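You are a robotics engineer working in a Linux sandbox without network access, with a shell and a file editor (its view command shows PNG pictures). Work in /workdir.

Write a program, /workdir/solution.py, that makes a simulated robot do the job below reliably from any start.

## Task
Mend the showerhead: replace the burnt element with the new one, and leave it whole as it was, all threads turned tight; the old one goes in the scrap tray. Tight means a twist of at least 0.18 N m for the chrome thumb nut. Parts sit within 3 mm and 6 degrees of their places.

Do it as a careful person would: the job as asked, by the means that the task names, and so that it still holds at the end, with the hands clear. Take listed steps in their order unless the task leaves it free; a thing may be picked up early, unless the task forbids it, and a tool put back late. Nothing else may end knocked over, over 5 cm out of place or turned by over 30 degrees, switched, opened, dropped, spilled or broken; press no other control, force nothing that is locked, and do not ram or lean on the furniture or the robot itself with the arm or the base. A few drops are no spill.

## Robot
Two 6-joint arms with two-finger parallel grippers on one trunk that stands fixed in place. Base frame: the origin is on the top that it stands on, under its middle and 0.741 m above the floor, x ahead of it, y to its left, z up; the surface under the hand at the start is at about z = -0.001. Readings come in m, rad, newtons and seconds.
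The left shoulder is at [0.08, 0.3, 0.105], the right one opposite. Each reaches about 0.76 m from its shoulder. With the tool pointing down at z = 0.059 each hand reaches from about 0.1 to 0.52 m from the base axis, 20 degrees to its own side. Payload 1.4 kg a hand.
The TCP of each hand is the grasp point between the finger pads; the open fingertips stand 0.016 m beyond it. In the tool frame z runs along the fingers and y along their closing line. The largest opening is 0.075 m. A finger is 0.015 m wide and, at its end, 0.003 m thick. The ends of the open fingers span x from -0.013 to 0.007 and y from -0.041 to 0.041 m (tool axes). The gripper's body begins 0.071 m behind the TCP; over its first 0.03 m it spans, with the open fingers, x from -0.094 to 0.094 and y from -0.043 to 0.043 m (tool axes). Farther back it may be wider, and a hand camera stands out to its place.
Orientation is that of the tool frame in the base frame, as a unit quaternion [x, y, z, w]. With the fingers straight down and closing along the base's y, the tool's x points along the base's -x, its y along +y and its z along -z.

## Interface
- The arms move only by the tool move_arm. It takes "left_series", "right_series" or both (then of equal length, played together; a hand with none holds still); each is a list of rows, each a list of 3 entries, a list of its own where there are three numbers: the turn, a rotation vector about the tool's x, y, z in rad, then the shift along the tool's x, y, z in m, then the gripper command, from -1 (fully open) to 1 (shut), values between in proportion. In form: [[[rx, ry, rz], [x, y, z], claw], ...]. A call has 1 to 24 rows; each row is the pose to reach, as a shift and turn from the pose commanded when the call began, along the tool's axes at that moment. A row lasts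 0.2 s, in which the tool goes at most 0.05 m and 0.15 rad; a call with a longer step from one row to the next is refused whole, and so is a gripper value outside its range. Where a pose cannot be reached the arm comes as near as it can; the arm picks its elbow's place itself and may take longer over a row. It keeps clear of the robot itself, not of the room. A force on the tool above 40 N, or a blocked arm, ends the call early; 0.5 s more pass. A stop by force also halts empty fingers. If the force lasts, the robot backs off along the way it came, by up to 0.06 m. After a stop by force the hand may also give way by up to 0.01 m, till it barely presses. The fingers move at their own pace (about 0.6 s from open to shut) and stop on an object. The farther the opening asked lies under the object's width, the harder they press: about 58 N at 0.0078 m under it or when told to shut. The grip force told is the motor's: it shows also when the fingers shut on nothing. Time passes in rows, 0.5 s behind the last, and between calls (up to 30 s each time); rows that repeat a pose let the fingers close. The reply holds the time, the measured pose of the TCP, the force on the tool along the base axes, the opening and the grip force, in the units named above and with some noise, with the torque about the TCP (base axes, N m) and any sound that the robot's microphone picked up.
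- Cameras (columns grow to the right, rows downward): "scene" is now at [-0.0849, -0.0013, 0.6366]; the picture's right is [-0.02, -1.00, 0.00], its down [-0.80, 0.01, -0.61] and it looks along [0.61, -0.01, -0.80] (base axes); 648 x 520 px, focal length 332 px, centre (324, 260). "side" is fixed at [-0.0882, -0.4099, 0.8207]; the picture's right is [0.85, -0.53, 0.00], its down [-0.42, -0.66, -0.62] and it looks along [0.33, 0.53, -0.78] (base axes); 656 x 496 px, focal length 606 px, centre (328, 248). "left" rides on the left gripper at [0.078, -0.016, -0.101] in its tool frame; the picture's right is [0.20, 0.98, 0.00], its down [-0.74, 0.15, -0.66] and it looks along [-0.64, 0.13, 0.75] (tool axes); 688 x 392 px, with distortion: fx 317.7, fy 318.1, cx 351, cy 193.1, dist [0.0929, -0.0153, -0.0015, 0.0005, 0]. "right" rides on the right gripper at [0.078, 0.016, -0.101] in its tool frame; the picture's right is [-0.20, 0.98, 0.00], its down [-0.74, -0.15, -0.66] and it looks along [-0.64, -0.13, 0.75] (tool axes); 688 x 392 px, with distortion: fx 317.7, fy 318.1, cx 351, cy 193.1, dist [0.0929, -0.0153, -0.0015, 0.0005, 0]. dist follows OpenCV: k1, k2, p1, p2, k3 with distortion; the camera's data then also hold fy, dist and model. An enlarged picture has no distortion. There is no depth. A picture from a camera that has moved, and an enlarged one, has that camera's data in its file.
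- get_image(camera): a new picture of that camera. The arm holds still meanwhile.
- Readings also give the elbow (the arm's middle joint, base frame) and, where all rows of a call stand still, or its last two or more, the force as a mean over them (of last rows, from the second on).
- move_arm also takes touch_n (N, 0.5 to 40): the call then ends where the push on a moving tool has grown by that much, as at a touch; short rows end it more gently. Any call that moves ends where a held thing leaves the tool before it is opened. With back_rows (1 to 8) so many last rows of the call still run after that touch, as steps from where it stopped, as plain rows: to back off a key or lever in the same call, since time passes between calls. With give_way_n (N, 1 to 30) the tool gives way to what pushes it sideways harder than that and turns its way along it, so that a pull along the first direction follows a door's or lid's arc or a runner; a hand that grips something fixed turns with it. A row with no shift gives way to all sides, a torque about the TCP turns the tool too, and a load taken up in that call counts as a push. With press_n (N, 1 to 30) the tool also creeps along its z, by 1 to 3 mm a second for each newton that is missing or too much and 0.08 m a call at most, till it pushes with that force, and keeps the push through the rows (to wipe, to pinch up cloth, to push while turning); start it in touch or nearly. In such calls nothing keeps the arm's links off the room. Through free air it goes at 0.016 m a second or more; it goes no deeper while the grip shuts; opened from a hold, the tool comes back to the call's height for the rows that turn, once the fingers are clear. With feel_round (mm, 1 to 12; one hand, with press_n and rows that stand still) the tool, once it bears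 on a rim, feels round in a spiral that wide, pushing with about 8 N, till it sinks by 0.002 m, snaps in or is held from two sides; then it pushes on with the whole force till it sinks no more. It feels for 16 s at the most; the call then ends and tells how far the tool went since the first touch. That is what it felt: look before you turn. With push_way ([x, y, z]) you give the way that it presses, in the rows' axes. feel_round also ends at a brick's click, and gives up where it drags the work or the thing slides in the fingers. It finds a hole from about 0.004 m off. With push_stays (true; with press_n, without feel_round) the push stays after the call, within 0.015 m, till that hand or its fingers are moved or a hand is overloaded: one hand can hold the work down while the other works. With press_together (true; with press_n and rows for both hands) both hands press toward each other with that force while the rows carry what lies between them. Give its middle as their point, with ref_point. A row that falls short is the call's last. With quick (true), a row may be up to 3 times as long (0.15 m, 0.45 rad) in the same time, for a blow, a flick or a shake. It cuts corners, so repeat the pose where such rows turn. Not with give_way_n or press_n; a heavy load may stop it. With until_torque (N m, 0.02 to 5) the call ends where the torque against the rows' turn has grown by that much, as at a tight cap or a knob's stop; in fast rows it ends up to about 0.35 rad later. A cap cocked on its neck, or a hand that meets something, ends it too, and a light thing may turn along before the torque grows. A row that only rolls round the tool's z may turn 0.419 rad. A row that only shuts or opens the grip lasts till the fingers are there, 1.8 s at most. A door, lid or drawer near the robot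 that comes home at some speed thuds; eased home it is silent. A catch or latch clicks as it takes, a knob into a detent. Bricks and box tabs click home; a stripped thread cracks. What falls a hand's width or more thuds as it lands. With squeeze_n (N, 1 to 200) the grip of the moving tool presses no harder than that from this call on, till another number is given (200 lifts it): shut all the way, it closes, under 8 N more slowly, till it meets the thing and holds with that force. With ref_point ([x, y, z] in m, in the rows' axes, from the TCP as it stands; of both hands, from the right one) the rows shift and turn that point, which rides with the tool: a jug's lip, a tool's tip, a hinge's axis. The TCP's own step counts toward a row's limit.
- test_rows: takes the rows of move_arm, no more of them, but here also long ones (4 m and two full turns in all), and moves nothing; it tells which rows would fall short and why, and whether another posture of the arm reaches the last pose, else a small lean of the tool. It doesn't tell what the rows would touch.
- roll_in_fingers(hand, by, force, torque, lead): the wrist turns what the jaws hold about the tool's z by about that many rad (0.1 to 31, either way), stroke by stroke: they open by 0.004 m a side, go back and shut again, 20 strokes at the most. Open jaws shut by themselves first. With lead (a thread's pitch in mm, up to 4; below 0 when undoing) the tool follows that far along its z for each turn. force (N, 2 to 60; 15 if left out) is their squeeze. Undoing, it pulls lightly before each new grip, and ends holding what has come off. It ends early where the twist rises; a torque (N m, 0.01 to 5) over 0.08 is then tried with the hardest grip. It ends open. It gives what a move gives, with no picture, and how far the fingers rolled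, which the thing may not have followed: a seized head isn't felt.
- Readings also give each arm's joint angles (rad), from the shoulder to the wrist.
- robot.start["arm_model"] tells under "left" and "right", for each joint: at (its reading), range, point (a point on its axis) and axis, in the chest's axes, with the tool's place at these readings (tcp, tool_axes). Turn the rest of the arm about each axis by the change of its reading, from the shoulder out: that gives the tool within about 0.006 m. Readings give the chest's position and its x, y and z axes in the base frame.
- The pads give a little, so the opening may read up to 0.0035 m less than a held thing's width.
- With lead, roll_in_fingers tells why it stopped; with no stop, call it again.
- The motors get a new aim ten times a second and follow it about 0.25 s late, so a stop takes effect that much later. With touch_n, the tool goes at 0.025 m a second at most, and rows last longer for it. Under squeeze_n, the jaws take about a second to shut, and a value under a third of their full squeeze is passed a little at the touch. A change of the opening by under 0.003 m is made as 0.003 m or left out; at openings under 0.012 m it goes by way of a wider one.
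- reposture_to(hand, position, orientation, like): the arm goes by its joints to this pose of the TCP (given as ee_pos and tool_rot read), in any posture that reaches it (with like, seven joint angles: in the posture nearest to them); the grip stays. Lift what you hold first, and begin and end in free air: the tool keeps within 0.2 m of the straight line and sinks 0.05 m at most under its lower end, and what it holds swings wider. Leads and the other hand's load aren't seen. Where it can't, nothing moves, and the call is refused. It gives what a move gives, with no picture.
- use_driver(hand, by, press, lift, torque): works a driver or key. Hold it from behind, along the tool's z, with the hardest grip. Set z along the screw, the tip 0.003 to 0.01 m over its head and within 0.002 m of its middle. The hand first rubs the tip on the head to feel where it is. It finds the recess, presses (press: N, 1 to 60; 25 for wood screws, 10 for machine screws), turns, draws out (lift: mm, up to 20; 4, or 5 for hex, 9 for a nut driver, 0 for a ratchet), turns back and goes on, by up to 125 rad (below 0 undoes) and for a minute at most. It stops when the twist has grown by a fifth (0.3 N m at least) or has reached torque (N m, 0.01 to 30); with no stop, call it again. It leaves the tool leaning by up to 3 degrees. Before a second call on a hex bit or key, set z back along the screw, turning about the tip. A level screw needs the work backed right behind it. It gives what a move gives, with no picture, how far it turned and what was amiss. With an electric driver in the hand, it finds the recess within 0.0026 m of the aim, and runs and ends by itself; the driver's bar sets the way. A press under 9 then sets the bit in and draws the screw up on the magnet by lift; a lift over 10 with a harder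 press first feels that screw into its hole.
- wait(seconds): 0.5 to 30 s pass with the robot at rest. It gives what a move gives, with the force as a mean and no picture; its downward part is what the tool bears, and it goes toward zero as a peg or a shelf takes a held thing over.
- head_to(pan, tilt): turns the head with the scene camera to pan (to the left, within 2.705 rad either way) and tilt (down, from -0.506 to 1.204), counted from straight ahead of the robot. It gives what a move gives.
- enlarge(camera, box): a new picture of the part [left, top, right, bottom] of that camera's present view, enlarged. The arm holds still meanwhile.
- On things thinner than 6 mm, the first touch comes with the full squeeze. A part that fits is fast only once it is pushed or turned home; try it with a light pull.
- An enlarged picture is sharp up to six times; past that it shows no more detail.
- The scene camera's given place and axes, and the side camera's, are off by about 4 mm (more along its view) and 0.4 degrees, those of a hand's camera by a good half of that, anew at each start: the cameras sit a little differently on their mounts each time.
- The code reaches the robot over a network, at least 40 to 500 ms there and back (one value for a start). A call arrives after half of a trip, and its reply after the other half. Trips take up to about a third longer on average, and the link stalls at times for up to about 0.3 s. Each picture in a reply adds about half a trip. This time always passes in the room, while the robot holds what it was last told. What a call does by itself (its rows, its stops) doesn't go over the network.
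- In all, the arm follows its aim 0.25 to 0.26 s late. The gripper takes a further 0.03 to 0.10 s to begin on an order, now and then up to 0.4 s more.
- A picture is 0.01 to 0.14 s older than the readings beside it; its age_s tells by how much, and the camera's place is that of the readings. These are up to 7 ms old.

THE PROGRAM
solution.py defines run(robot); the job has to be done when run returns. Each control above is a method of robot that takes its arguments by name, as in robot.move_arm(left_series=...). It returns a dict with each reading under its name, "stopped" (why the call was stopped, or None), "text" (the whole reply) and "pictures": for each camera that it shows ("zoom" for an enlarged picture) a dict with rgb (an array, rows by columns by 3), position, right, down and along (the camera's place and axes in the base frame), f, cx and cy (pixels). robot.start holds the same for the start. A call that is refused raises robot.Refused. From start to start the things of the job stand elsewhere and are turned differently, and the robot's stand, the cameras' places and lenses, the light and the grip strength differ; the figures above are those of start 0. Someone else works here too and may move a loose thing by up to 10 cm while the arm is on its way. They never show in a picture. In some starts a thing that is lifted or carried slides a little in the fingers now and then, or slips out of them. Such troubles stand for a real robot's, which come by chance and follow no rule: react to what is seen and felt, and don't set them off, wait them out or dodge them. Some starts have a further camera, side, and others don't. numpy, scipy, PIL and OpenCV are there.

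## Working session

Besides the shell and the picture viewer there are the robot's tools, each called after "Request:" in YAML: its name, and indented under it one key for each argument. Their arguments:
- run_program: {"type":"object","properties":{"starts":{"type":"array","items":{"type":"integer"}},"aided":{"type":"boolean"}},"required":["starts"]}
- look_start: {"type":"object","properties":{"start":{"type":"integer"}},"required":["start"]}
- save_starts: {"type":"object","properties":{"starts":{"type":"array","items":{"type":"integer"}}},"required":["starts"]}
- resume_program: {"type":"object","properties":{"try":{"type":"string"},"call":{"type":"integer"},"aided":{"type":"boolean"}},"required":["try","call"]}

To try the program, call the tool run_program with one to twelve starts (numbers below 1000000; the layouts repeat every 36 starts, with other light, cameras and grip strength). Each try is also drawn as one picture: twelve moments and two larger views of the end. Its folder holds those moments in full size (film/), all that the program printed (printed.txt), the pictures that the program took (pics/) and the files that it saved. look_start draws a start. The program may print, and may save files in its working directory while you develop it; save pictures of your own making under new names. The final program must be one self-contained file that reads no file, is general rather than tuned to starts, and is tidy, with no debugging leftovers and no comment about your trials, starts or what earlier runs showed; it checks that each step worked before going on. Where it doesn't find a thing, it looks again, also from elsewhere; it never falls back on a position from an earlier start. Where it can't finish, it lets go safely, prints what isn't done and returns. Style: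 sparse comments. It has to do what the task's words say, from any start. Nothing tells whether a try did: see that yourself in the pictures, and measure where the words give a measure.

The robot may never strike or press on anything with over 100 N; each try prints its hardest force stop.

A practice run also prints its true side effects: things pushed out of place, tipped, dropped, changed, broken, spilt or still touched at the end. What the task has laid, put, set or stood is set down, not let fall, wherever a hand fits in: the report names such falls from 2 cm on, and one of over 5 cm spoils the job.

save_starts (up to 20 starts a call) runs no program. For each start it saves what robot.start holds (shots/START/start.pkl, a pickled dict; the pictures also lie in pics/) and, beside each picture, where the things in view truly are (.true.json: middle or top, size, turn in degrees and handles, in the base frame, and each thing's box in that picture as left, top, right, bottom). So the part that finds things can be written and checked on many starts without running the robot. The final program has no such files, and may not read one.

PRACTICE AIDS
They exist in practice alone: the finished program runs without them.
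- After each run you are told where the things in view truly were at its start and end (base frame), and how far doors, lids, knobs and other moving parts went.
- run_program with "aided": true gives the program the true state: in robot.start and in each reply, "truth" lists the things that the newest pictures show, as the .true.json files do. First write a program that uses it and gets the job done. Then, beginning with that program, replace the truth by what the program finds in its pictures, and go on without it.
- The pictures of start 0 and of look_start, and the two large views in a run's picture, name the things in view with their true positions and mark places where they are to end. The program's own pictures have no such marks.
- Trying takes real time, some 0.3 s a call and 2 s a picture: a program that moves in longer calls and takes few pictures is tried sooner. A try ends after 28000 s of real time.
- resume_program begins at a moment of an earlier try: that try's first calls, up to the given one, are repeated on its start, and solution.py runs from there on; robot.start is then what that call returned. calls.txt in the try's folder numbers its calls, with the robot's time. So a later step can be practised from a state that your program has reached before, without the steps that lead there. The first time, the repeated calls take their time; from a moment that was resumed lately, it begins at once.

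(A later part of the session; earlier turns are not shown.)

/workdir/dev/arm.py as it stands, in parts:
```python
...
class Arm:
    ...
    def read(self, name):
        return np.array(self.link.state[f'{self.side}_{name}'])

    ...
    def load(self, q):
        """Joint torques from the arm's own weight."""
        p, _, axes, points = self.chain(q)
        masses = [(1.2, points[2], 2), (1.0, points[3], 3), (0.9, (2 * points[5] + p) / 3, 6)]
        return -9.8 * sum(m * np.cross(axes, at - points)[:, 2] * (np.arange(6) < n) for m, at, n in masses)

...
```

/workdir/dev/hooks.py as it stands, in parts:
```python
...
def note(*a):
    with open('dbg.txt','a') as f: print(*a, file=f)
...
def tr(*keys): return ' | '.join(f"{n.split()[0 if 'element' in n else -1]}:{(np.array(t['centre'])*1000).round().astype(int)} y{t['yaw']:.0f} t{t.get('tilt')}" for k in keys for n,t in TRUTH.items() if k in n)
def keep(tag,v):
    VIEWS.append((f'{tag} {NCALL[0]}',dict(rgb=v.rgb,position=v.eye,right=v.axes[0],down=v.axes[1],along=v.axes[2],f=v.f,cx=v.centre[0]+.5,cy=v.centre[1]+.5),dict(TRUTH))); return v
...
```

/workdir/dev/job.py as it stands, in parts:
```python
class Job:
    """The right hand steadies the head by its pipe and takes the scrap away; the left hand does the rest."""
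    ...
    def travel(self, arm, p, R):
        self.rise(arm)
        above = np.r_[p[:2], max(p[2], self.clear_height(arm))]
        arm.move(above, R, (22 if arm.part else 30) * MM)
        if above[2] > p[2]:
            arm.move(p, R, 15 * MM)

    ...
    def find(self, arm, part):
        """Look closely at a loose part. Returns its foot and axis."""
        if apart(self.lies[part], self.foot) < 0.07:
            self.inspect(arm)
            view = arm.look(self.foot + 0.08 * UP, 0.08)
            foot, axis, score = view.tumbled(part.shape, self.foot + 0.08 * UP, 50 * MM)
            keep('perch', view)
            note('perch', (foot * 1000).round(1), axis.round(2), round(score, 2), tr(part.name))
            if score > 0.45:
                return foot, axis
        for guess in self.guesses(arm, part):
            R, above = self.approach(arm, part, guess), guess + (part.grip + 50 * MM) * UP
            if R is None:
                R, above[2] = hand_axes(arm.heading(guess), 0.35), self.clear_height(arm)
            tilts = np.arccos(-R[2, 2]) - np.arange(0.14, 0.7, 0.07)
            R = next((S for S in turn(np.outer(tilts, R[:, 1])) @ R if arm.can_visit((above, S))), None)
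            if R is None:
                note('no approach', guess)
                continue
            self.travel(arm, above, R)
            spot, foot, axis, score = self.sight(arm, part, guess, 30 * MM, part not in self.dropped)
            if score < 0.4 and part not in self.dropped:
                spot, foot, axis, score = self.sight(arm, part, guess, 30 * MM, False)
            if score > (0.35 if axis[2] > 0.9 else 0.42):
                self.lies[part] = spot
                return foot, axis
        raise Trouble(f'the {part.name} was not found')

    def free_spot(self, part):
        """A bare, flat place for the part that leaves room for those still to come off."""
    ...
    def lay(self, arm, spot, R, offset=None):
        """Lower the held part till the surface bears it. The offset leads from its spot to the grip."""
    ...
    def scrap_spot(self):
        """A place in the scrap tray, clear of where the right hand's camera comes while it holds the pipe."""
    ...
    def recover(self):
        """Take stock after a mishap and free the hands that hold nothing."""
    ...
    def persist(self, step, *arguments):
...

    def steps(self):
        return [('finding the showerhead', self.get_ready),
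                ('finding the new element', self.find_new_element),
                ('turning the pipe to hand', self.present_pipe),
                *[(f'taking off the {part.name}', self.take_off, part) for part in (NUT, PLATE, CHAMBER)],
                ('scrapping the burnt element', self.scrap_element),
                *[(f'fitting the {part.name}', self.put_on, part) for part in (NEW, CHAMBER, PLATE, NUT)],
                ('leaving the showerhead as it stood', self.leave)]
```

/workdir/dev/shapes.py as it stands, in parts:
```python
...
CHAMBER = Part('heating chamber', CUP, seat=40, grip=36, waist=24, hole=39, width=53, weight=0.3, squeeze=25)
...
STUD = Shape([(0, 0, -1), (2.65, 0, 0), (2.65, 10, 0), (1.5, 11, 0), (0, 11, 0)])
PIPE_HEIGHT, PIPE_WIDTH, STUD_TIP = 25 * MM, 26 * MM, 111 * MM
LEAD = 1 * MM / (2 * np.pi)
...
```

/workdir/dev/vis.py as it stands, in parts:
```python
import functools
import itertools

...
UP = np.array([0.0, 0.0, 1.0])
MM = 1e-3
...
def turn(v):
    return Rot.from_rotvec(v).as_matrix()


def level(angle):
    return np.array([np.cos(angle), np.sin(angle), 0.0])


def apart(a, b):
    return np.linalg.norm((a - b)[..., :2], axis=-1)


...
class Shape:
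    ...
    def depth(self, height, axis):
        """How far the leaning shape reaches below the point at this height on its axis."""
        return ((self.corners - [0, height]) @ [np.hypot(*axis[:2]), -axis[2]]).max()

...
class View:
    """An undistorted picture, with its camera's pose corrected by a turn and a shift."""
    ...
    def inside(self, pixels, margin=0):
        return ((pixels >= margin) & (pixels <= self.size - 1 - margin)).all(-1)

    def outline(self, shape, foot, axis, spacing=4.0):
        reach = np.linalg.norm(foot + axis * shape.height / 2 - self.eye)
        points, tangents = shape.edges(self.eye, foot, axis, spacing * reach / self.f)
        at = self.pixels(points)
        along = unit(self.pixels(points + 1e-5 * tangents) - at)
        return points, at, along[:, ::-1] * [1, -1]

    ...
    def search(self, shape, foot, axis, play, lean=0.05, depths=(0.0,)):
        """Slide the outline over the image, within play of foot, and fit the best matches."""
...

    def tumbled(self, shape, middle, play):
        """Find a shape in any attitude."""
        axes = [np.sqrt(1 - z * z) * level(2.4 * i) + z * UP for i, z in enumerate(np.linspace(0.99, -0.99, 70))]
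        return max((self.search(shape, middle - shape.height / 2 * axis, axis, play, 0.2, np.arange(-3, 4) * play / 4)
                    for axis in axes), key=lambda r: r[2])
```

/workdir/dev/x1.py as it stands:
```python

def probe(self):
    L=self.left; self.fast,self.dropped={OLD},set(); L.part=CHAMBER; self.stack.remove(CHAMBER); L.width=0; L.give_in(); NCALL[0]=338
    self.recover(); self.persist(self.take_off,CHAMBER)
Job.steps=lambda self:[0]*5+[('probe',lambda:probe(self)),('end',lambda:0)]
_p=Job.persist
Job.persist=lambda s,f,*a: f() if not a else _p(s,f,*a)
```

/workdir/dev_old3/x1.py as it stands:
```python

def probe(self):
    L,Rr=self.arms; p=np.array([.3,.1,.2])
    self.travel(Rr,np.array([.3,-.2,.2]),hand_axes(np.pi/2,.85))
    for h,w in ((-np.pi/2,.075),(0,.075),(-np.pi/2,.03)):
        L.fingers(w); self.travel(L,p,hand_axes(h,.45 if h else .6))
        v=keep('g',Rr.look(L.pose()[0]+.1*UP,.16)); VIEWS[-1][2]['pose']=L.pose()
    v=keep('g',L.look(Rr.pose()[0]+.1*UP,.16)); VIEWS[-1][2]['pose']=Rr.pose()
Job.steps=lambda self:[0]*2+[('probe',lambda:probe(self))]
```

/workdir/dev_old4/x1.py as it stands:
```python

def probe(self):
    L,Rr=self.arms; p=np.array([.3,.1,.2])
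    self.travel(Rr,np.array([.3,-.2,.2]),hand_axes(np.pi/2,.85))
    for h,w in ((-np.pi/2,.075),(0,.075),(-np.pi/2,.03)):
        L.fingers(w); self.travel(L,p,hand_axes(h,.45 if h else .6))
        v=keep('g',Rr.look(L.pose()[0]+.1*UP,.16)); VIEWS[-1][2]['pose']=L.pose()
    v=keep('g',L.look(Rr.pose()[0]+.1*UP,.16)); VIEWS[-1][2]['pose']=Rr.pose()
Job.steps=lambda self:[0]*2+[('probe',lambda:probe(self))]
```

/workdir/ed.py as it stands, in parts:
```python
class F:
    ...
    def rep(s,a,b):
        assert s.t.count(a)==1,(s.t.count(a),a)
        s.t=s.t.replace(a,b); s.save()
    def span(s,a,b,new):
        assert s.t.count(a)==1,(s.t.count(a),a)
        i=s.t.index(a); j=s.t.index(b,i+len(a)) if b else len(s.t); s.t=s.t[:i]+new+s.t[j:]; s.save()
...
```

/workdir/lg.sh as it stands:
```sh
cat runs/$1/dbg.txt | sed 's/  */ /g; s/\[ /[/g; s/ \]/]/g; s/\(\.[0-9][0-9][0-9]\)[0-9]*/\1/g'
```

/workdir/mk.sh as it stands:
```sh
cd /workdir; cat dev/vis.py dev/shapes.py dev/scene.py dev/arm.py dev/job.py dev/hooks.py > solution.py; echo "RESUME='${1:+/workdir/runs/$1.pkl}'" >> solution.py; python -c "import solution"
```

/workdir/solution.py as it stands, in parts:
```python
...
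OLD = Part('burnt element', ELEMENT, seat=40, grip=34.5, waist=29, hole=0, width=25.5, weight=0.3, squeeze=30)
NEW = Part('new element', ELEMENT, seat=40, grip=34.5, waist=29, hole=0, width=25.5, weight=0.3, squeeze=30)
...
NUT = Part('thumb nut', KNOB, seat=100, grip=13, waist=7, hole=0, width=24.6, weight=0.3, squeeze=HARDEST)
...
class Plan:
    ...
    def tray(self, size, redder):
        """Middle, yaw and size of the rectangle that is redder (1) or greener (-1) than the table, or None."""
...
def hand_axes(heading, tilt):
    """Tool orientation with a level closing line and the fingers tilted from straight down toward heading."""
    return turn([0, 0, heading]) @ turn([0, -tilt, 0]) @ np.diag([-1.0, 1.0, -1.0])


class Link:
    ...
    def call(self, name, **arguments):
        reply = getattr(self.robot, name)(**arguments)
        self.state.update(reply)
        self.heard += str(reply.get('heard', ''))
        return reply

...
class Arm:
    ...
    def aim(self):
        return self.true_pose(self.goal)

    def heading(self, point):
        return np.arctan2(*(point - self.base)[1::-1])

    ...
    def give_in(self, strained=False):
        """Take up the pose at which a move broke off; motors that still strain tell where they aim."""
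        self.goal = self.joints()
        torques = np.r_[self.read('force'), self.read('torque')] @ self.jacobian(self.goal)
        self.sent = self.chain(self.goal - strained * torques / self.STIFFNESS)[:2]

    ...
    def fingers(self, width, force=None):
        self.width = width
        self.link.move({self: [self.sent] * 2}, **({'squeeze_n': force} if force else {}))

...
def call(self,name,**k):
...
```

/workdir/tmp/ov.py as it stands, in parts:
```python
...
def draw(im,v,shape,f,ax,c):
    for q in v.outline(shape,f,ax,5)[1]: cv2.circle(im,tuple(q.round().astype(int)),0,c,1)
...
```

```bash
cd /workdir && sed -n 305,565p dev/job.py
```

```text
        arm.trim(3 * MM)
        if part in self.lies:
            found, _, _, score = self.sight(arm, part, foot, 12 * MM, True)
            if score < 0.27 or apart(found, foot) > 10 * MM:
                raise Trouble(f'the {part.name} is no longer where it was seen')
        arm.move(foot + part.grip * UP, R, 6 * MM)
        self.pinch(arm, part)

    def pinch(self, arm, part, tolerance=1.2 * MM):
        if np.linalg.norm(arm.pose()[0] - arm.aim()[0]) > 11 * MM:
            raise Trouble(f'the fingers are hindered at the {part.name}')
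        arm.trim(tolerance, tries=6)
        arm.fingers(0, part.squeeze)
        note('pinch', st(arm), tr(part.name))
        if not arm.grips(part.width):
            raise Trouble(f'the fingers missed the {part.name}')

    def lift(self, arm, part):
        arm.part, arm.burden = part, part.weight
        self.lies.pop(part, None)
        if part in self.stack:
            self.stack.remove(part)
        self.rise(arm)
        if apart(arm.aim()[0], self.foot) < 20 * MM:
            arm.trim(2.5 * MM, tries=4)
        note('lift', st(arm), tr(part.name))
        if not arm.grips(part.width):
            raise Trouble(f'the {part.name} slipped out')

    def let_go(self, arm, opening):
        """Ease off before opening, so that the hand does not spring."""
        if np.linalg.norm(arm.pose()[0] - arm.aim()[0]) > 3.5 * MM or abs(arm.burden) > 1:
            arm.goal, arm.burden = arm.joints(), 0.0
            arm.play([arm.goal + arm.drag(arm.goal).mean(0)] * 2)
        arm.part, arm.burden = None, 0.0
        arm.fingers(opening)

    def lay(self, arm, spot, R, offset=None):
        """Lower the held part till the surface bears it. The offset leads from its spot to the grip."""
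        part = arm.part
        offset = part.grip * UP if offset is None else offset
        grip = spot + offset
        self.travel(arm, grip + 20 * MM * UP, R)
        if not arm.trim(3 * MM, tries=4) and arm.pose()[0][2] > grip[2] + 27 * MM:
            raise Trouble(f'something lies where the {part.name} was to go')
        for height in np.arange(12, -30, -4) * MM:
            before = arm.pose()[0][2]
            held_up = arm.move(grip + height * UP, R, 2 * MM, free=False)
            note('  down', round(height * 1000), round(held_up * 1000, 1), tr(part.name))
            if held_up > 5 * MM and before - arm.pose()[0][2] < 1.5 * MM:
                break
        else:
            raise Trouble(f'nothing bears the {part.name}')
        self.lies[part] = arm.pose()[0] - offset
        self.let_go(arm, part.opening)
        self.rise(arm)
        note('laid', (self.lies[part] * 1000).round(1), tr(part.name))

    def regrips(self, arm, part, foot, axis, spot):
        """Ways to grip a fallen part and to set it down nearer to upright: cost, pose to take it, pose to leave it."""
        things, lean = self.obstacles(part), np.arccos(axis[2])
        height = part.grip if lean < 1 else part.waist
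        ground = min(self.lies[part][2], foot[2] - part.shape.depth(0, axis))

        def cost(p, R, ground):
            hull = arm.hull(p, R, part.opening)
            gap = min(hull[:, 2].min() - ground + 7 * MM, *(shape.gap(hull - at) for at, shape in things))
            away = wrap(np.arctan2(-R[0, 1], R[1, 1]) - arm.heading(p))
            return 0.1 * away ** 2 + abs(R[2, 1]) - 40 * min(gap, 12 * MM) if gap > 5 * MM else np.inf

        for heading, tilt in itertools.product(np.arange(-1.9, 2, 0.19), np.arange(-0.7, 0.9, 0.1)):
            R = hand_axes(arm.heading(foot) + heading, tilt)
            skew = np.arcsin(R[:, 1] @ axis)
            take = foot + height * axis, turn(skew * unit(np.cross(axis, R[:, 1]))) @ R
            first = cost(*take, ground) if abs(skew) < 0.15 else np.inf
            if first == np.inf:
                continue
            pivot = unit(np.cross(axis, UP)) if lean < 2.7 else take[1][:, 1]
            for angle in lean - np.arange(0, min(lean, 0.5), 0.15) if lean < 2 else (-1.45, -1.3, 1.3, 1.45):
                spin = turn(angle * pivot)
                for swing in arm.heading(spot) - arm.heading(foot) - heading + np.arange(-1.5, 1.6, 0.5):
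                    after, R = turn(swing * UP) @ spin @ axis, turn(swing * UP) @ spin @ take[1]
                    p = spot + part.shape.depth(height, after) * UP + (height - part.shape.height / 2) * after * [1, 1, 0]
                    yield first + cost(p, R, spot[2]) - 0.7 * abs(angle), take, (p, R)

    def set_up(self, arm, part, foot, axis):
        """Move a part that cannot be gripped as it lies to a free place, turning it toward upright."""
        spot = (self.scrap_spot() if part is OLD else self.free_spot(part))[0]
        suits = functools.cache(lambda *pose: arm.suits(np.array(pose[:3]), np.reshape(pose[3:], (3, 3))))
        for cost, *poses in sorted(self.regrips(arm, part, foot, axis, spot), key=lambda way: way[0]):
            if (cost < np.inf and all(suits(*p, *R.flat) for p, R in poses)
                    and all(arm.can_visit((p + 45 * MM * UP, R), (p, R)) for p, R in poses)):
                break
        else:
            raise Trouble(f'the fallen {part.name} cannot be gripped')
        (grip, R), (leave, S) = poses
        note('regrip', round(cost, 2), grip * 1000, R[:, 1].round(2), R[:, 2].round(2), S[:, 1].round(2), S[:, 2].round(2), (S @ R.T @ axis).round(2))
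        arm.fingers(part.opening)
        self.travel(arm, grip + 45 * MM * UP, R)
        arm.trim(2 * MM)
        arm.move(grip, R, 6 * MM)
        self.pinch(arm, part)
        self.lift(arm, part)
        self.lay(arm, spot, S, leave - spot)

    def bear(self, force):
        """Pull up or push down with the left hand, while the right one holds the head against a pull."""
        series = {}
        for arm, burden in ((self.left, force), (self.right, min(4 - force, 0))):
            for arm.burden in np.linspace(burden, arm.burden, 3):
                lead = arm.goal + arm.drag(arm.goal).mean(0)
                if arm.unhindered([lead]):
                    break
            poses = between(arm.sent, arm.chain(lead)[:2], 1, np.pi, 2 if force else 8)
            series[arm] = poses + poses[-1:]
        self.link.move(series)

    def comes_away(self, part):
        """Try the gripped part with a light pull; a fast one is eased back."""
        arm = self.left
        arm.burden = part.weight
        aim, start = arm.aim()[0], arm.pose()[0][2]
        for lift in (6 * MM, 14 * MM):
            short = -arm.move(np.r_[aim[:2], start + lift], pace=3 * MM, free=False)
            note('  tug', lift, round(short * 1000, 1))
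            if short > 2 * MM + 0.25 * lift:
                arm.burden = 0.0
                arm.move(aim, pace=6 * MM, free=False)
                return False
        return True

    # Steadying the head

    def pipe_poses(self, yaw):
        R = hand_axes(yaw + np.pi, np.pi / 4)
        grip = np.r_[self.foot[:2], self.table + PIPE_HEIGHT + MM] + 85 * MM * level(yaw)
        return (grip + 20 * MM * level(yaw) + 45 * MM * UP, R), (grip, R)

    def choose_stance(self):
        """Choose how the hands stand at the head. Returns the pipe's direction that this needs."""
        def cost(option):
            yaw, tilt, skew, burden = option
            return abs(wrap(yaw - self.yaw)) + 3 * max(wrap(yaw + 1.45), 0) + 0.8 * tilt + skew + 0.1 * burden

        @functools.cache
        def holds(yaw, burden):
            return all(self.right.can_visit(*self.pipe_poses(yaw + off), burdens=[burden]) for off in (-0.07, 0.07))

        yaws = np.r_[np.arange(-2.6, -1.1, 0.08), np.clip(self.yaw, -2.6, -1.1)]
        options = itertools.product(yaws, (0.35, 0.44, 0.52, 0.6), (0, 0.15, 0.3, 0.45), (-22, -12))
        for yaw, tilt, skew, burden in sorted(options, key=cost):
            heading = yaw + np.pi / 2 - skew
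            poses = [(self.foot + height * UP, hand_axes(heading, tilt)) for height in (0.182, 0.07)]
            if (all(self.left.suits(*pose) for pose in poses) and holds(yaw, burden)
                    and np.ptp(self.sweep(heading, tilt)) > 1.1 and self.left.can_visit(*poses, burdens=(-28, 24))):
                self.stance[self.left] = heading, tilt
                break
        else:
            raise Trouble('the showerhead is out of reach')
        heading = self.right.heading(self.foot)
        tilts = [t for t in (0.3, 0.4, 0.5) if self.right.suits(self.foot + 0.165 * UP, hand_axes(heading, t))]
        self.stance[self.right] = heading, min(tilts, default=0.6)
        note('stance', np.degrees([self.yaw, yaw, skew, *self.stance[self.left], *self.sweep(*self.stance[self.left]), *self.stance[self.right]]).round())
        return yaw

    def sweep(self, heading, tilt):
        """The lowest and highest heading between which the left hand can turn the nut."""
        ends = []
        for offsets in (-np.arange(0.1, 1.55, 0.1), np.arange(0.1, 0.45, 0.1)):
            ends.append(heading)
            for offset in offsets:
                if not all(self.left.suits(self.foot + h * UP, hand_axes(heading + offset, tilt)) for h in (0.11, 0.135)):
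                    break
                ends[-1] = heading + offset
            while self.steadied and abs(ends[-1] - heading) > 0.25 and not self.left.unhindered(self.left.route(
                    [(self.foot + 0.11 * UP + 10 * MM * level(self.yaw), hand_axes(h, tilt)) for h in (heading, ends[-1])])):
                ends[-1] -= 0.15 * np.sign(offset)
        return ends

    def turn_head(self, yaw, tolerance):
        """Turn the closed head on the table by its nut."""
        arm = self.left
        for _ in range(6):
            before, change = self.yaw, wrap(yaw - self.yaw)
            if abs(change) < tolerance:
                return
            if self.inspect(arm) is None:
                raise Trouble('the thumb nut cannot be made out on the head')
            heading, tilt = self.stance[arm]
            low, high = self.sweep(heading, tilt)
            change = np.clip(change, low - high, high - low)
            start = (low + high - change) / 2
            self.grasp(arm, NUT, self.foot + NUT.seat * self.axis, hand_axes(start, tilt))
            arm.move(arm.aim()[0], hand_axes(start + change, tilt), free=False)
            note('turned', st(arm), tr('nut', 'body'))
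            self.let_go(arm, NUT.opening)
            self.park(arm)
            self.locate_head()
            self.turned += wrap(self.yaw - before)
        raise Trouble('the showerhead does not turn')

    def present_pipe(self):
        for arm in self.arms:
            self.park(arm)
        if self.stance:
            self.locate_head()
        self.turn_head(self.choose_stance(), 0.07)

    def steady(self):
        arm = self.right
        if self.steadied:
            return
        self.park(self.left)
        self.park(arm)
        self.locate_head()
        above, grip = self.pipe_poses(self.yaw)
        arm.fingers(56 * MM)
        self.travel(arm, *above)
        arm.move(*grip, 8 * MM)
        note('pipe', st(arm))
        if np.linalg.norm(arm.pose()[0] - grip[0]) > 11 * MM:
            raise Trouble('the fingers are hindered at the pipe')
        arm.trim(1.5 * MM)
        arm.fingers(0, HARDEST)
        note('pipe', st(arm), tr('body'))
        if not arm.grips(PIPE_WIDTH):
            raise Trouble('the fingers missed the pipe')
        self.steadied = True

    def unsteady(self):
        if self.steadied:
            self.park(self.left)
            self.steadied = False
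            self.let_go(self.right, 56 * MM)
            self.right.move(self.right.aim()[0] + 20 * MM * level(self.yaw) + 45 * MM * UP, pace=12 * MM)
            self.park(self.right)

    # The nut

    def stroke(self, height, start, end):
        """Grip the nut, which stands this far above its seat, and give the hand's pose for the end of the turn."""
        arm, tilt = self.left, self.stance[self.left][1]
        foot = self.foot + (NUT.seat + np.clip(height, 0, 6 * MM)) * self.axis
        grip = foot + NUT.grip * UP
        if arm.width == 0:
            self.let_go(arm, NUT.opening)
            arm.move(grip, hand_axes(start, tilt))
            self.pinch(arm, NUT, 2 * MM)
        else:
            self.grasp(arm, NUT, foot, hand_axes(start, tilt))
        return grip + (end - start) * LEAD * UP, hand_axes(end, tilt)

    def nut_height(self):
        if self.left.width == 0:
            self.let_go(self.left, NUT.opening)
        height = self.inspect(self.left)
        if height is None:
            raise Trouble('the thumb nut cannot be made out on the head')
        return height

    def unscrew(self):
```

```bash
cd /workdir && cat tmp/ov.py tmp/n6.py ed.py showviews.py; ./lg.sh 037_start13 | cut -c1-220 | head -40; nproc
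```

```text
import pickle,glob,sys
exec(open('/workdir/solution.py').read().split('import pickle, time')[0])
np.set_printoptions(precision=2,suppress=True,linewidth=200)
def get(r,n):
    return next(x for x in pickle.load(open(f'/workdir/runs/{r}/views.pkl','rb')) if x[0].endswith(f' {n}'))
def tfoot(T):
    b=T['shower head body']; return np.array(b['centre'])-.028*level(np.radians(b['yaw']))-.055*UP
def draw(im,v,shape,f,ax,c):
    for q in v.outline(shape,f,ax,5)[1]: cv2.circle(im,tuple(q.round().astype(int)),0,c,1)
def crop(im,v,p,w,h,s):
    c=v.pixels(p).astype(int); im=np.pad(im,((300,300),(300,300),(0,0))); c+=300
    return cv2.resize(im[c[1]-h:c[1]+h,c[0]-w:c[0]+w],None,fx=s,fy=s,interpolation=cv2.INTER_CUBIC)[::-1,::-1]
exec(open('/workdir/tmp/ov.py').read())
ims=[]; S=CHAMBER.shape
for tag,p,T in pickle.load(open('runs/037_start13/views.pkl','rb')):
    if 'perch' not in tag: continue
    v=View(p); m=np.array([.288,.111,.072]); play=.05
    axes=[np.sqrt(1-z*z)*level(2.4*i)+z*UP for i,z in enumerate(np.linspace(.99,-.99,70))]
    R=sorted((v.search(S,m-S.height/2*a,a,play,.2,np.arange(-3,4)*play/4) for a in axes),key=lambda r:-r[2])[:6]
    R2=[v.search(S,f,a,.015,.2,(-.01,0,.01)) for f,a,s in R]
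    print(tag,np.array([r[2] for r in R]),np.array([r[2] for r in R2]),[ (r[1]*10).round().astype(int).tolist() for r in R2])
    im=v.rgb[...,::-1].copy(); draw(im,v,S,*R[0][:2],(0,0,255)); ims.append(im[::-1,::-1])
cv2.imwrite('tmp/a.png',np.hstack(ims[:2]))
class F:
    def __init__(s,p): s.p='/workdir/dev/'+p; s.t=open(s.p).read()
    def rep(s,a,b):
        assert s.t.count(a)==1,(s.t.count(a),a)
        s.t=s.t.replace(a,b); s.save()
    def span(s,a,b,new):
        assert s.t.count(a)==1,(s.t.count(a),a)
        i=s.t.index(a); j=s.t.index(b,i+len(a)) if b else len(s.t); s.t=s.t[:i]+new+s.t[j:]; s.save()
    def save(s): open(s.p,'w').write(s.t)
import sys,pickle,cv2,numpy as np
V=pickle.load(open(sys.argv[1]+'/views.pkl','rb')); cols=int(sys.argv[2]); S=float(sys.argv[3])
idx=eval(sys.argv[4]) if len(sys.argv)>4 else range(len(V))
ims=[]
for i in idx:
    tag,p,_=V[i]; im=p['rgb'][...,::-1]
    if p['down'][2]>0: im=im[::-1,::-1]
    im=cv2.resize(im,None,fx=S*640/im.shape[1],fy=S*640/im.shape[1],interpolation=cv2.INTER_AREA); cv2.putText(im,f'{i} {tag}',(3,14),0,.45,(0,255,255),1); ims.append(im)
h=max(i.shape[0] for i in ims);w=max(i.shape[1] for i in ims)
rows=[ims[i:i+cols] for i in range(0,len(ims),cols)]
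out=[]
for r in rows:
    h=max(i.shape[0] for i in r); M=np.zeros((h,w*cols,3),np.uint8)
    for k,i in enumerate(r): M[:i.shape[0],k*w:k*w+i.shape[1]]=i
    out.append(M)
cv2.imwrite('/workdir/tmp/a.png',np.vstack(out))
== 5 probe 314 577.6
spot [0.354 0.542 -0.008] 0.031
inspect [287.9 111.1 -7.5] [0.1 0.2] 0.45 heating chamber 6.0 0.12 chamber:[297 110 76] y-105 t38
inspect [288.6 112. -7.7] [0.1 0.2] 0.43 burnt element -0.4 0.15 burnt:[298 116 50] y-85 t0
perch [305.9 136.5 122.8] [0.07 -1. -0.01] 0.46 chamber:[297 110 76] y-105 t38
spot [0.354 0.542 -0.008] 0.031
TROUBLE 358 take_off Trouble('the fallen heating chamber cannot be gripped') body:[300 88 47] y-85 t0 | plate:[355 365 22] y-77 t0 | new:[247 391 13] y99 t0 | nut:[499 332 0] y-103 t0 | tray:[311 375 -2] y-89 t0 | tray:[
spot [0.354 0.542 -0.008] 0.030
inspect [288.1 111.1 -7.6] [0.1 0.2] 0.44 heating chamber 5.6 0.11 chamber:[297 110 76] y-105 t38
inspect [287.8 110.7 -7.5] [0. 0.2] 0.42 burnt element 6.0 0.16 burnt:[298 116 50] y-85 t0
perch [289.5 117.2 60.5] [-0.12 -0.6 0.79] 0.71 chamber:[297 110 76] y-105 t38
spot [0.357 0.542 -0.008] 0.030
regrip -1.28 [285.244 95.714 89.007] [0.97 -0.22 -0.02] [-0.09 -0.28 -0.96] [-0.64 0.77 0.] [0.63 0.52 -0.58] [-0. -0. 1.]
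SHORT [('left hand out of reach, approached as far as the arm can', 'row 7 (row 7: the arm would meet the other arm; short by 0.005 m and 0.0 rad)')]
TROUBLE 399 take_off Trouble('a move fell short') body:[300 88 47] y-85 t0 | plate:[355 365 22] y-77 t0 | new:[247 391 13] y99 t0 | nut:[499 332 0] y-103 t0 | tray:[311 375 -2] y-89 t0 | tray:[288 -125 -2] y-100 t0 | lea
spot [0.351 0.542 -0.008] 0.030
inspect [288.6 112.1 -7.9] [0.1 0.3] 0.42 heating chamber 6.0 0.12 chamber:[297 110 76] y-105 t38
inspect [287.5 111.1 -7.8] [0.1 0.2] 0.39 burnt element -0.4 0.16 burnt:[298 116 50] y-85 t0
perch [289.2 117.4 60.1] [-0.12 -0.6 0.79] 0.71 chamber:[297 110 76] y-105 t38
spot [0.357 0.542 -0.008] 0.030
regrip -1.28 [284.978 95.809 88.656] [0.97 -0.22 -0.02] [-0.09 -0.28 -0.96] [-0.64 0.77 0.] [0.63 0.52 -0.58] [-0. -0. 1.]
SHORT [('left hand out of reach, approached as far as the arm can', 'row 8 (row 8: the arm would meet the other arm; short by 0.005 m and 0.0 rad)')]
TROUBLE 434 take_off Trouble('a move fell short') body:[300 88 47] y-85 t0 | plate:[355 365 22] y-77 t0 | new:[247 391 13] y99 t0 | nut:[499 332 0] y-103 t0 | tray:[311 375 -2] y-89 t0 | tray:[288 -125 -2] y-100 t0 | lea
spot [0.354 0.542 -0.008] 0.030
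inspect [288.2 111.2 -7.7] [0.1 0.3] 0.43 heating chamber 6.1 0.12 chamber:[297 110 76] y-105 t38
inspect [287.6 110.7 -7.9] [0.1 0.2] 0.41 burnt element -0.3 0.16 burnt:[298 116 50] y-85 t0
perch [289.3 117.2 60.1] [-0.12 -0.6 0.79] 0.71 chamber:[297 110 76] y-105 t38
spot [0.357 0.542 -0.008] 0.030
regrip -1.29 [284.985 95.664 88.626] [0.97 -0.22 -0.02] [-0.09 -0.28 -0.96] [-0.64 0.77 -0.] [0.63 0.52 -0.58] [0. 0. 1.]
SHORT [('left hand out of reach, approached as far as the arm can', 'row 8 (row 8: the arm would meet the other arm; short by 0.006 m and 0.0 rad)')]
TROUBLE 469 take_off Trouble('a move fell short') body:[300 88 47] y-85 t0 | plate:[355 365 22] y-77 t0 | new:[247 391 13] y99 t0 | nut:[499 332 0] y-103 t0 | tray:[311 375 -2] y-89 t0 | tray:[288 -125 -2] y-100 t0 | lea
spot [0.357 0.542 -0.008] 0.030
inspect [288.3 111.4 -7.6] [0.1 0.2] 0.45 heating chamber 5.2 0.12 chamber:[297 110 76] y-105 t38
inspect [288.4 111.6 -7.8] [0.1 0.2] 0.42 burnt element -0.7 0.14 burnt:[298 116 50] y-85 t0
perch [290. 118. 60.2] [-0.12 -0.6 0.79] 0.71 chamber:[297 110 76] y-105 t38
spot [0.354 0.542 -0.008] 0.031
regrip -1.29 [285.716 96.407 88.704] [0.98 -0.22 -0.02] [-0.09 -0.28 -0.96] [-0.64 0.77 0.] [0.63 0.52 -0.58] [-0. -0. 1.]
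SHORT [('left hand out of reach, approached as far as the arm can', 'row 8 (row 8: the arm would meet the other arm; short by 0.006 m and 0.0 rad)')]
TROUBLE 505 take_off Trouble('a move fell short') body:[300 88 47] y-85 t0 | plate:[355 365 22] y-77 t0 | new:[247 391 13] y99 t0 | nut:[499 332 0] y-103 t0 | tray:[311 375 -2] y-89 t0 | tray:[288 -125 -2] y-100 t0 | lea
spot [0.354 0.542 -0.008] 0.030
2
```

```bash
cd /workdir && sed -n 262,306p dev/job.py; tail -30 runs/037_start13/printed.txt | cut -c1-300; ls runs/037_start13; ls runs/034_start15
```

```text
                continue
            self.travel(arm, above, R)
            spot, foot, axis, score = self.sight(arm, part, guess, 30 * MM, part not in self.dropped)
            if score < 0.4 and part not in self.dropped:
                spot, foot, axis, score = self.sight(arm, part, guess, 30 * MM, False)
            if score > (0.35 if axis[2] > 0.9 else 0.42):
                self.lies[part] = spot
                return foot, axis
        raise Trouble(f'the {part.name} was not found')

    def free_spot(self, part):
        """A bare, flat place for the part that leaves room for those still to come off."""
        arm = self.left
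        self.park(arm)
        for plan, trays in self.survey():
            room, points = plan.room([tray for tray in trays if tray])
            reach, side = apart(points, arm.base), points[..., 1] - self.foot[1]
            room = np.minimum(room, apart(points, self.foot) - 0.085)
            room[(reach < 0.24) | (reach > 0.43) | (side < 0.05) | (points[..., 0] < 0.22)] = 0
            for other, at in self.lies.items():
                if other is not part:
                    room = np.minimum(room, apart(points, at) - max(other.shape.radius, other.opening / 2) - 5 * MM)
            for other in (PLATE, CHAMBER, part):
                if other is part or other in self.stack and NEW not in self.stack:
                    size = max(other.shape.radius, other.opening / 2)
                    merit = np.minimum(room - size, 30 * MM) - 0.04 * abs(reach - 0.3) - 0.02 * side
                    if other is part:
                        break
                    room = np.minimum(room, apart(points, points.reshape(-1, 3)[merit.argmax()]) - size - 5 * MM)
            for _ in range(5):
                best = np.unravel_index(merit.argmax(), merit.shape)
                R = self.approach(arm, part, points[best]) if room[best] > size + 5 * MM else None
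                note('spot', points[best], room[best] - size)
                if R is not None:
                    return points[best], R
                merit[apart(points, points[best]) < 0.04] = -1
        raise Trouble(f'there is no room to lay the {part.name}')

    # Handling parts

    def grasp(self, arm, part, foot, R):
        arm.fingers(part.opening)
        arm.move(foot + (part.shape.height + 20 * MM) * UP, R, 15 * MM)
        arm.trim(3 * MM)
        if part in self.lies:
c5.pkl
calls.txt
dbg.txt
film
film.png
pics
printed.txt
solution.py
views.pkl
c0.pkl
c1.pkl
c10.pkl
c11.pkl
c2.pkl
c3.pkl
c4.pkl
c5.pkl
c6.pkl
c7.pkl
c8.pkl
c9.pkl
calls.txt
dbg.txt
film
film.png
pics
printed.txt
solution.py
views.pkl
```

```bash
cd /workdir && cat > tmp/e.py <<'EOF'
from ed import F
f=F('vis.py')
f.span('    def tumbled(self',None,'''    def tumbled(self, shape, middle, play):
        """Likely poses of a shape in any attitude, the best first."""
        axes = [np.sqrt(1 - z * z) * level(2.4 * i) + z * UP for i, z in enumerate(np.linspace(0.99, -0.99, 100))]
        fits = [self.search(shape, middle - shape.height / 2 * axis, axis, play, 0.2, np.arange(-3, 4) * play / 4)
                for axis in axes]
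        fits = [self.search(shape, foot, axis, 15 * MM, 0.2, (-0.01, 0, 0.01))
                for foot, axis, _ in sorted(fits, key=lambda r: -r[2])[:10]]
        return sorted(fits, key=lambda r: -r[2])
''')
f=F('job.py')
f.span('            foot, axis, score = view.tumbled(','        for guess in self.guesses','''            top = max((other.seat + other.shape.height for other in self.stack), default=RIM)
            keep('perch', view)
            for foot, axis, score in view.tumbled(part.shape, self.foot + 0.08 * UP, 50 * MM):
                lowest = foot[2] - part.shape.depth(0, axis) - self.foot[2]
                note('perch', (foot * 1000).round(1), axis.round(2), round(score, 2), round(lowest * 1000), tr(part.name))
                if score > 0.5 and apart(foot, self.foot) < 0.06 and 30 * MM < lowest < top + 6 * MM:
                    return foot, axis
''')
F('shapes.py').rep("PIPE_HEIGHT, PIPE_WIDTH, STUD_TIP = 25 * MM, 26 * MM, 111 * MM","PIPE_HEIGHT, PIPE_WIDTH, RIM, STUD_TIP = 25 * MM, 26 * MM, 52 * MM, 111 * MM")
EOF
PYTHONPATH=. python tmp/e.py && ./mk.sh && cat > tmp/n7.py <<'EOF'
exec(open('/workdir/tmp/ov.py').read())
import time
S=CHAMBER.shape
for tag,p,T in pickle.load(open('runs/037_start13/views.pkl','rb')):
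    if 'perch' not in tag: continue
    v=View(p); m=np.array([.288,.111,.072]); t=time.time()
    R=v.tumbled(S,m,.05)
    print(tag,round(time.time()-t,1),[(round(s,2),round((f[2]-S.depth(0,a)+.0077)*1000),round(apart(f,m)*1000),round(a[2],1)) for f,a,s in R[:6]])
EOF
python tmp/n7.py | sed 's/np.float64//g'
```

```text
perch 353 11.3 [(0.68, 52, 8, (0.8)), (0.68, 52, 8, (0.8)), (0.64, 83, 73, (-0.1)), (0.57, 45, 64, (-0.8)), (0.56, 109, 27, (0.0)), (0.41, 26, 40, (-0.6))]
perch 372 11.2 [(0.71, 52, 6, (0.8)), (0.71, 52, 6, (0.8)), (0.47, 75, 73, (-0.1)), (0.43, 34, 33, (-0.6)), (0.4, 70, 78, (0.3)), (0.36, 53, 19, (-0.8))]
perch 417 11.1 [(0.71, 52, 6, (0.8)), (0.71, 52, 6, (0.8)), (0.68, 84, 84, (-0.1)), (0.62, 83, 74, (0.1)), (0.45, 69, 87, (-0.8)), (0.43, 63, 68, (0.8))]
perch 451 10.8 [(0.71, 51, 6, (0.8)), (0.71, 51, 6, (0.8)), (0.69, 86, 81, (-0.0)), (0.6, 82, 68, (0.0)), (0.47, 76, 45, (0.7)), (0.42, 63, 67, (0.8))]
perch 486 11.6 [(0.71, 52, 7, (0.8)), (0.71, 52, 7, (0.8)), (0.65, 96, 62, (-0.1)), (0.61, 90, 83, (0.0)), (0.6, 82, 86, (-0.0)), (0.41, 60, 101, (-0.8))]
perch 522 11.1 [(0.7, 52, 8, (0.8)), (0.7, 52, 8, (0.8)), (0.58, 85, 73, (-0.0)), (0.48, 63, 62, (0.7)), (0.38, 40, 33, (-0.6)), (0.38, 49, 34, (0.9))]
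```

```bash
cd /workdir && cat > tmp/n7.py <<'EOF'
exec(open('/workdir/tmp/ov.py').read())
S=CHAMBER.shape; ims=[]
for tag,p,T in pickle.load(open('runs/037_start13/views.pkl','rb')):
    if tag not in ('perch 353','perch 451'): continue
    v=View(p); m=np.array([.288,.111,.072])
    R=v.tumbled(S,m,.05); im=v.rgb[...,::-1].copy()
    for (f,a,s),c in zip(R[1:5],[(0,255,0),(0,0,255),(255,0,255),(0,255,255)]):
        draw(im,v,S,f,a,c); print(tag,round(s,2),v.inside(v.outline(S,f,a)[1]).mean().round(2))
    ims.append(im[::-1,::-1])
cv2.imwrite('tmp/a.png',np.hstack(ims))
EOF
python tmp/n7.py
```

```text
perch 353 0.68 1.0
perch 353 0.64 1.0
perch 353 0.57 1.0
perch 353 0.56 1.0
perch 451 0.71 1.0
perch 451 0.69 1.0
perch 451 0.6 1.0
perch 451 0.47 1.0
```

View /workdir/tmp/a.png

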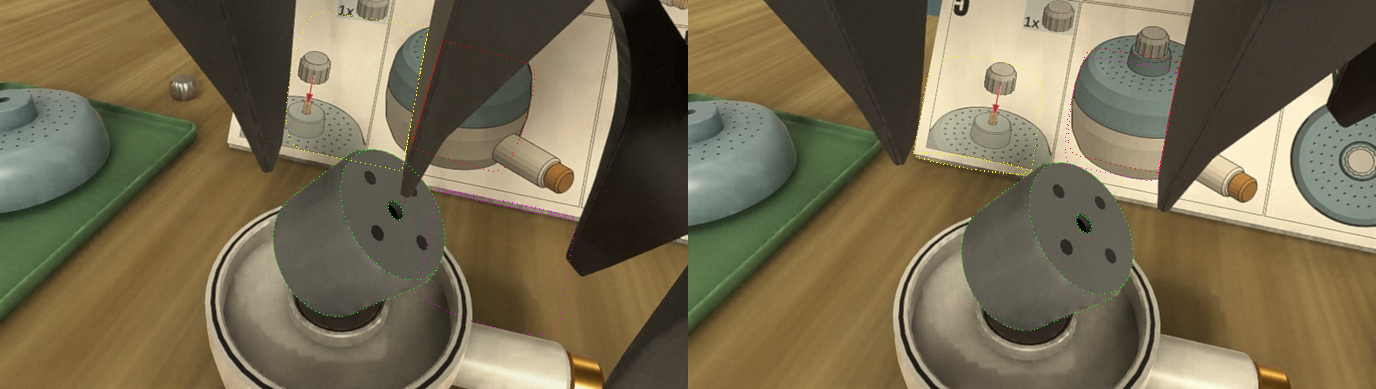

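```bash
cd /workdir && ./mk.sh 034_start13/c5 && cat dev/x1.py >> solution.py && python -c "import solution"
```

```text
(no output)
```

Request:
resume_program:
  try: "034_start13"
  call: 338
  aided: true

```text
start 13: the program ran to its end; ended at 738 s after 87 calls; force stops 0; side effects: none; picture: runs/038_start13/film.png
truly, at the start (base frame, m): shower head body middle [0.305, 0.09, 0.047], turned -71.0 degrees; pale blue spray plate middle [0.296, 0.117, 0.064], turned -71.0 degrees; new element middle [0.247, 0.39, 0.013], turned 99.0 degrees; chrome thumb nut middle [0.296, 0.117, 0.1], turned -71.0 degrees; scrap tray inside top [0.288, -0.125, -0.005], turned -100.0 degrees; shower parts tray middle [0.311, 0.375, -0.002], turned -89.0 degrees; scrap tray middle [0.288, -0.125, -0.002], turned -100.0 degrees; shower head leaflet middle [0.542, 0.046, 0.124], turned -87.0 degrees
truly, at the end (base frame, m): shower head body middle [0.3, 0.088, 0.047], turned -85.0 degrees; grey heating chamber middle [0.359, 0.545, 0.012], turned 37.0 degrees; pale blue spray plate middle [0.355, 0.365, 0.022], turned -77.0 degrees; new element middle [0.247, 0.391, 0.013], turned 99.0 degrees; chrome thumb nut middle [0.499, 0.332, 0.0], turned -103.0 degrees; burnt element middle [0.298, 0.116, 0.05], turned -85.0 degrees; scrap tray inside top [0.288, -0.125, -0.005], turned -100.0 degrees; shower parts tray middle [0.311, 0.375, -0.002], turned -89.0 degrees; scrap tray middle [0.288, -0.125, -0.002], turned -100.0 degrees
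```

```bash
cd /workdir; ./lg.sh 038_start13 | cut -c1-170
```

```text
== 5 probe 314 577.6
spot [0.354 0.542 -0.008] 0.031
inspect [287.6 110.9 -7.9] [0.1 0.2] 0.45 heating chamber 5.2 0.11 chamber:[297 110 76] y-105 t38
inspect [287.5 110.6 -7.8] [0.1 0.2] 0.42 burnt element -0.4 0.15 burnt:[298 116 50] y-85 t0
perch [289.2 117.1 60.3] [-0.12 -0.6 0.79] 0.65 52 chamber:[297 110 76] y-105 t38
spot [0.354 0.542 -0.008] 0.030
regrip -1.29 [284.895 95.52 88.767] [0.97 -0.22 -0.02] [0. 0.1 -0.99] [-0.64 0.77 -0.] [0.4 0.34 -0.85] [0. 0. 1.]
pinch #377 miss=[-0.2 0.8 -1.] F=[-0.3 -0.1 0.2] Tz=-0.04 w=53.4 chamber:[296 110 76] y-105 t38
lift #380 miss=[-0.7 1.6 -2.7] F=[0.2 -0.5 -0.9] Tz=-0.02 w=53.4 chamber:[295 111 138] y-104 t37
 down 12 3.3 chamber:[360 549 29] y37 t1
 down 8 2.9 chamber:[359 548 24] y37 t1
 down 4 3.1 chamber:[362 548 21] y36 t1
 down 0 3.2 chamber:[362 548 17] y36 t1
 down -4 3.6 chamber:[362 547 13] y36 t1
 down -8 7.3 chamber:[363 549 13] y36 t1
laid [356.8 545.8 -8.9] chamber:[364 549 12] y37 t0
find [357. 546.1 -9.] [0.2 0.2 -0.2] [0.01 -0. 1.] 0.74 chamber:[364 549 12] y37 t0
find [356.6 546.7 -9.2] [-0.1 0.6 -0.5] [0.01 -0.01 1.] 0.77 chamber:[364 549 12] y37 t0
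pinch #410 miss=[0.9 -0.1 0.3] F=[-0.5 -0.6 0.1] Tz=0.02 w=53.2 chamber:[364 549 12] y37 t0
lift #412 miss=[0.5 0.5 0.1] F=[0. 0.5 -0.4] Tz=-0.02 w=53.2 chamber:[363 548 138] y37 t0
 down 12 -0.8 chamber:[358 544 24] y37 t0
 down 8 0.6 chamber:[358 544 22] y37 t0
 down 4 1.3 chamber:[358 544 18] y37 t0
 down 0 -0.3 chamber:[359 545 12] y37 t0
 down -4 3.5 chamber:[359 545 12] y37 t0
 down -8 7.4 chamber:[359 545 12] y37 t0
laid [353.3 542.6 -8.7] chamber:[359 545 12] y37 t0
== 6 end 425 738.3
== DONE 425 body:[300 88 47] y-85 t0 | plate:[355 365 22] y-77 t0 | new:[247 391 13] y99 t0 | nut:[499 332 0] y-103 t0 | tray:[311 375 -2] y-89 t0 | tray:[288 -125 -2] y-
```

```bash
cd /workdir && cat > tmp/e.py <<'EOF'
from ed import F
f=F('job.py')
f.rep('''    def steps(self):
''','''    def unload(self, arm):
        if arm.part:
            try:
                spot = self.scrap_spot() if arm.part is OLD else self.free_spot(arm.part)
            except self.troubles:
                spot = np.r_[arm.aim()[0][:2], self.table], arm.aim()[1]
            self.lay(arm, *spot)

    def give_up(self):
        """Set down what is held and take the hands away."""
        for action, *arguments in ([self.recover], [self.unload, self.left], [self.unload, self.right], [self.unsteady],
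                                   [self.park, self.left], [self.park, self.right]):
            with contextlib.suppress(*self.troubles):
                action(*arguments)

    def steps(self):
''')
F('vis.py').rep('import functools\n','import contextlib\nimport functools\n')
EOF
PYTHONPATH=. python tmp/e.py
cat > dev/main.py <<'EOF'


def run(robot):
    job = Job(robot)
    steps = job.steps()
    for done, (_, *step) in enumerate(steps):
        try:
            job.persist(*step)
        except job.troubles as trouble:
            job.give_up()
            print(f'Stopped: {trouble}. Not done: {", ".join(name for name, *_ in steps[done:])}.')
            return
    print('The showerhead is mended and the burnt element is in the scrap tray.')
EOF
cat > fin.py <<'EOF'
import re,sys
src='"""Replace the burnt element of an electric showerhead."""\n'+''.join(open(f'/workdir/dev/{n}.py').read() for n in 'vis shapes scene arm job main'.split())
src=''.join(l for l in src.splitlines(True) if not re.match(r'\s*(note|keep)\(',l))
src=re.sub(r'\b_dev = ','',src)
compile(src,'solution.py','exec')
open(sys.argv[1] if len(sys.argv)>1 else '/workdir/solution.py','w').write(src)
print(len(src.splitlines()),'lines; long:',[i+1 for i,l in enumerate(src.splitlines()) if len(l)>120])
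EOF
python fin.py tmp/final.py; python -m pyflakes tmp/final.py 2>&1 | head
cat > dev/x2.py <<'EOF'

def drop(self,part,tilt,h,roll=0):
    L=self.left; note('=== DROP',part.name,tilt,h)
    self.persist(self.fetch,L,part)
    spot,R=self.free_spot(part); hd=L.heading(spot)
    self.travel(L,spot+h*UP,hand_axes(hd,tilt)@turn(roll*UP)); L.fingers(.075); self.link.call('wait',seconds=1); L.fingers(0)
    note('dropped',NCALL[0],tr(part.name))
    self.recover()
    try:
        self.persist(self.fetch,L,part); self.lay(L,*self.free_spot(part)); self.dropped.discard(part)
    except Trouble as e: note('=== LOST',e)
def probe(self):
    L=self.left; self.fast,self.dropped={OLD},set(); L.part=CHAMBER; self.stack.remove(CHAMBER); L.width=0; L.give_in(); NCALL[0]=338
    self.recover(); self.persist(self.take_off,CHAMBER)
    for a in DROPS: drop(self,*a)
Job.steps=lambda self:[0]*5+[('probe',lambda:probe(self)),('end',lambda:0)]
_p=Job.persist
Job.persist=lambda s,f,*a: f() if not a else _p(s,f,*a)
DROPS=[(NUT,1.45,.07),(NEW,1.3,.07),(CHAMBER,1.45,.07)]
EOF
./mk.sh 034_start13/c5 && cat dev/x2.py >> solution.py && python -c "import solution"
```

```text
1554 lines; long: [358, 366, 820, 827, 872, 877, 903, 1075, 1161, 1165, 1314, 1374, 1399]
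python3.13: No module named pyflakes
```

Request:
resume_program:
  try: "034_start13"
  call: 338
  aided: true

```text
start 13: the program ran to its end; ended at 765 s after 106 calls; force stops 0; side effects: sh nut is still touched; picture: runs/039_start13/film.png
truly, at the start (base frame, m): shower head body middle [0.305, 0.09, 0.047], turned -71.0 degrees; pale blue spray plate middle [0.296, 0.117, 0.064], turned -71.0 degrees; new element middle [0.247, 0.39, 0.013], turned 99.0 degrees; chrome thumb nut middle [0.296, 0.117, 0.1], turned -71.0 degrees; scrap tray inside top [0.288, -0.125, -0.005], turned -100.0 degrees; shower parts tray middle [0.311, 0.375, -0.002], turned -89.0 degrees; scrap tray middle [0.288, -0.125, -0.002], turned -100.0 degrees; shower head leaflet middle [0.542, 0.046, 0.124], turned -87.0 degrees
truly, at the end (base frame, m): shower head body middle [0.3, 0.088, 0.047], turned -85.0 degrees; grey heating chamber middle [0.361, 0.545, 0.012], turned 32.0 degrees; pale blue spray plate middle [0.355, 0.365, 0.022], turned -77.0 degrees; new element middle [0.247, 0.391, 0.013], turned 99.0 degrees; chrome thumb nut middle [0.39, 0.223, 0.129], turned -111.0 degrees; burnt element middle [0.298, 0.116, 0.05], turned -85.0 degrees; scrap tray inside top [0.288, -0.125, -0.005], turned -100.0 degrees; shower parts tray middle [0.311, 0.375, -0.002], turned -89.0 degrees; shower head leaflet middle [0.542, 0.046, 0.124], turned -87.0 degrees; scrap tray middle [0.288, -0.125, -0.002], turned -100.0 degrees
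```

```bash
cd /workdir; ./lg.sh 039_start13 | sed -n '/=== DROP/,$p' | grep -v '^ down'| cut -c1-170
```

```text
=== DROP thumb nut 1.45 0.07
find [491.2 328.6 -9.4] [0.5 3.1 0.4] [0. -0. 1.] 0.51 nut:[499 332 0] y-103 t0
find [490.5 327.5 -8.8] [-0.7 -1.1 0.5] [0.01 -0.01 1.] 0.52 nut:[499 332 0] y-103 t0
pinch #435 miss=[-0.6 -0.5 1.1] F=[0.5 0.2 -0.3] Tz=0.03 w=24.5 nut:[499 332 1] y-103 t0
lift #437 miss=[2.9 -0.9 5.4] F=[-1.2 0.2 -0.6] Tz=0.04 w=24.5 nut:[501 332 134] y-103 t2
spot [0.375 0.218 -0.008] 0.029
== FAIL Traceback (most recent call last):
 File "solution.py", line 1617, in run
 job.persist(*step)
 ~~~~~~~~~~~^^^^^^^
 File "solution.py", line 1639, in <lambda>
 Job.persist=lambda s,f,*a: f() if not a else _p(s,f,*a)
 ~^^
 File "solution.py", line 1637, in <lambda>
 Job.steps=lambda self:[0]*5+[('probe',lambda:probe(self)),('end',lambda:0)]
 ~~~~~^^^^^^
 File "solution.py", line 1636, in probe
 for a in DROPS: drop(self,*a)
 ~~~~^^^^^^^^^
 File "solution.py", line 1627, in drop
 self.travel(L,spot+h*UP,hand_axes(hd,tilt)@turn(roll*UP)); L.fingers(.075); self.link.call('wait',seconds=1); L.fingers(0)
 ~~~~~~~~~~~^^^^^^^^^^^^^^^^^^^^^^^^^^^^^^^^^^^^^^^^^^^^^^
 File "solution.py", line 737, in travel
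 arm.move(p, R, 15 * MM)
 ~~~~~~~~^^^^^^^^^^^^^^^
 File "solution.py", line 667, in move
 self.follow(self.route([(p, self.aim()[1] if R is None else R)], pace), free, **options)
 ~~~~~~~~~~^^^^^^^^^^^^^^^^^^^^^^^^^^^^^^^^^^^^^^^^^^^^^^^^
 File "solution.py", line 619, in route
 path.append(self.reach(self.base + forth @ p1, forth @ R1, path[-1]))
 ~~~~~~~~~~^^^^^^^^^^^^^^^^^^^^^^^^^^^^^^^^^^^^^^^^^^^^^^
 File "solution.py", line 607, in reach
 raise Trouble(f'the {self.side} arm cannot reach {np.round(p, 3)}')
<run_path>.Trouble: the left arm cannot reach [0.375 0.218 0.076]
```

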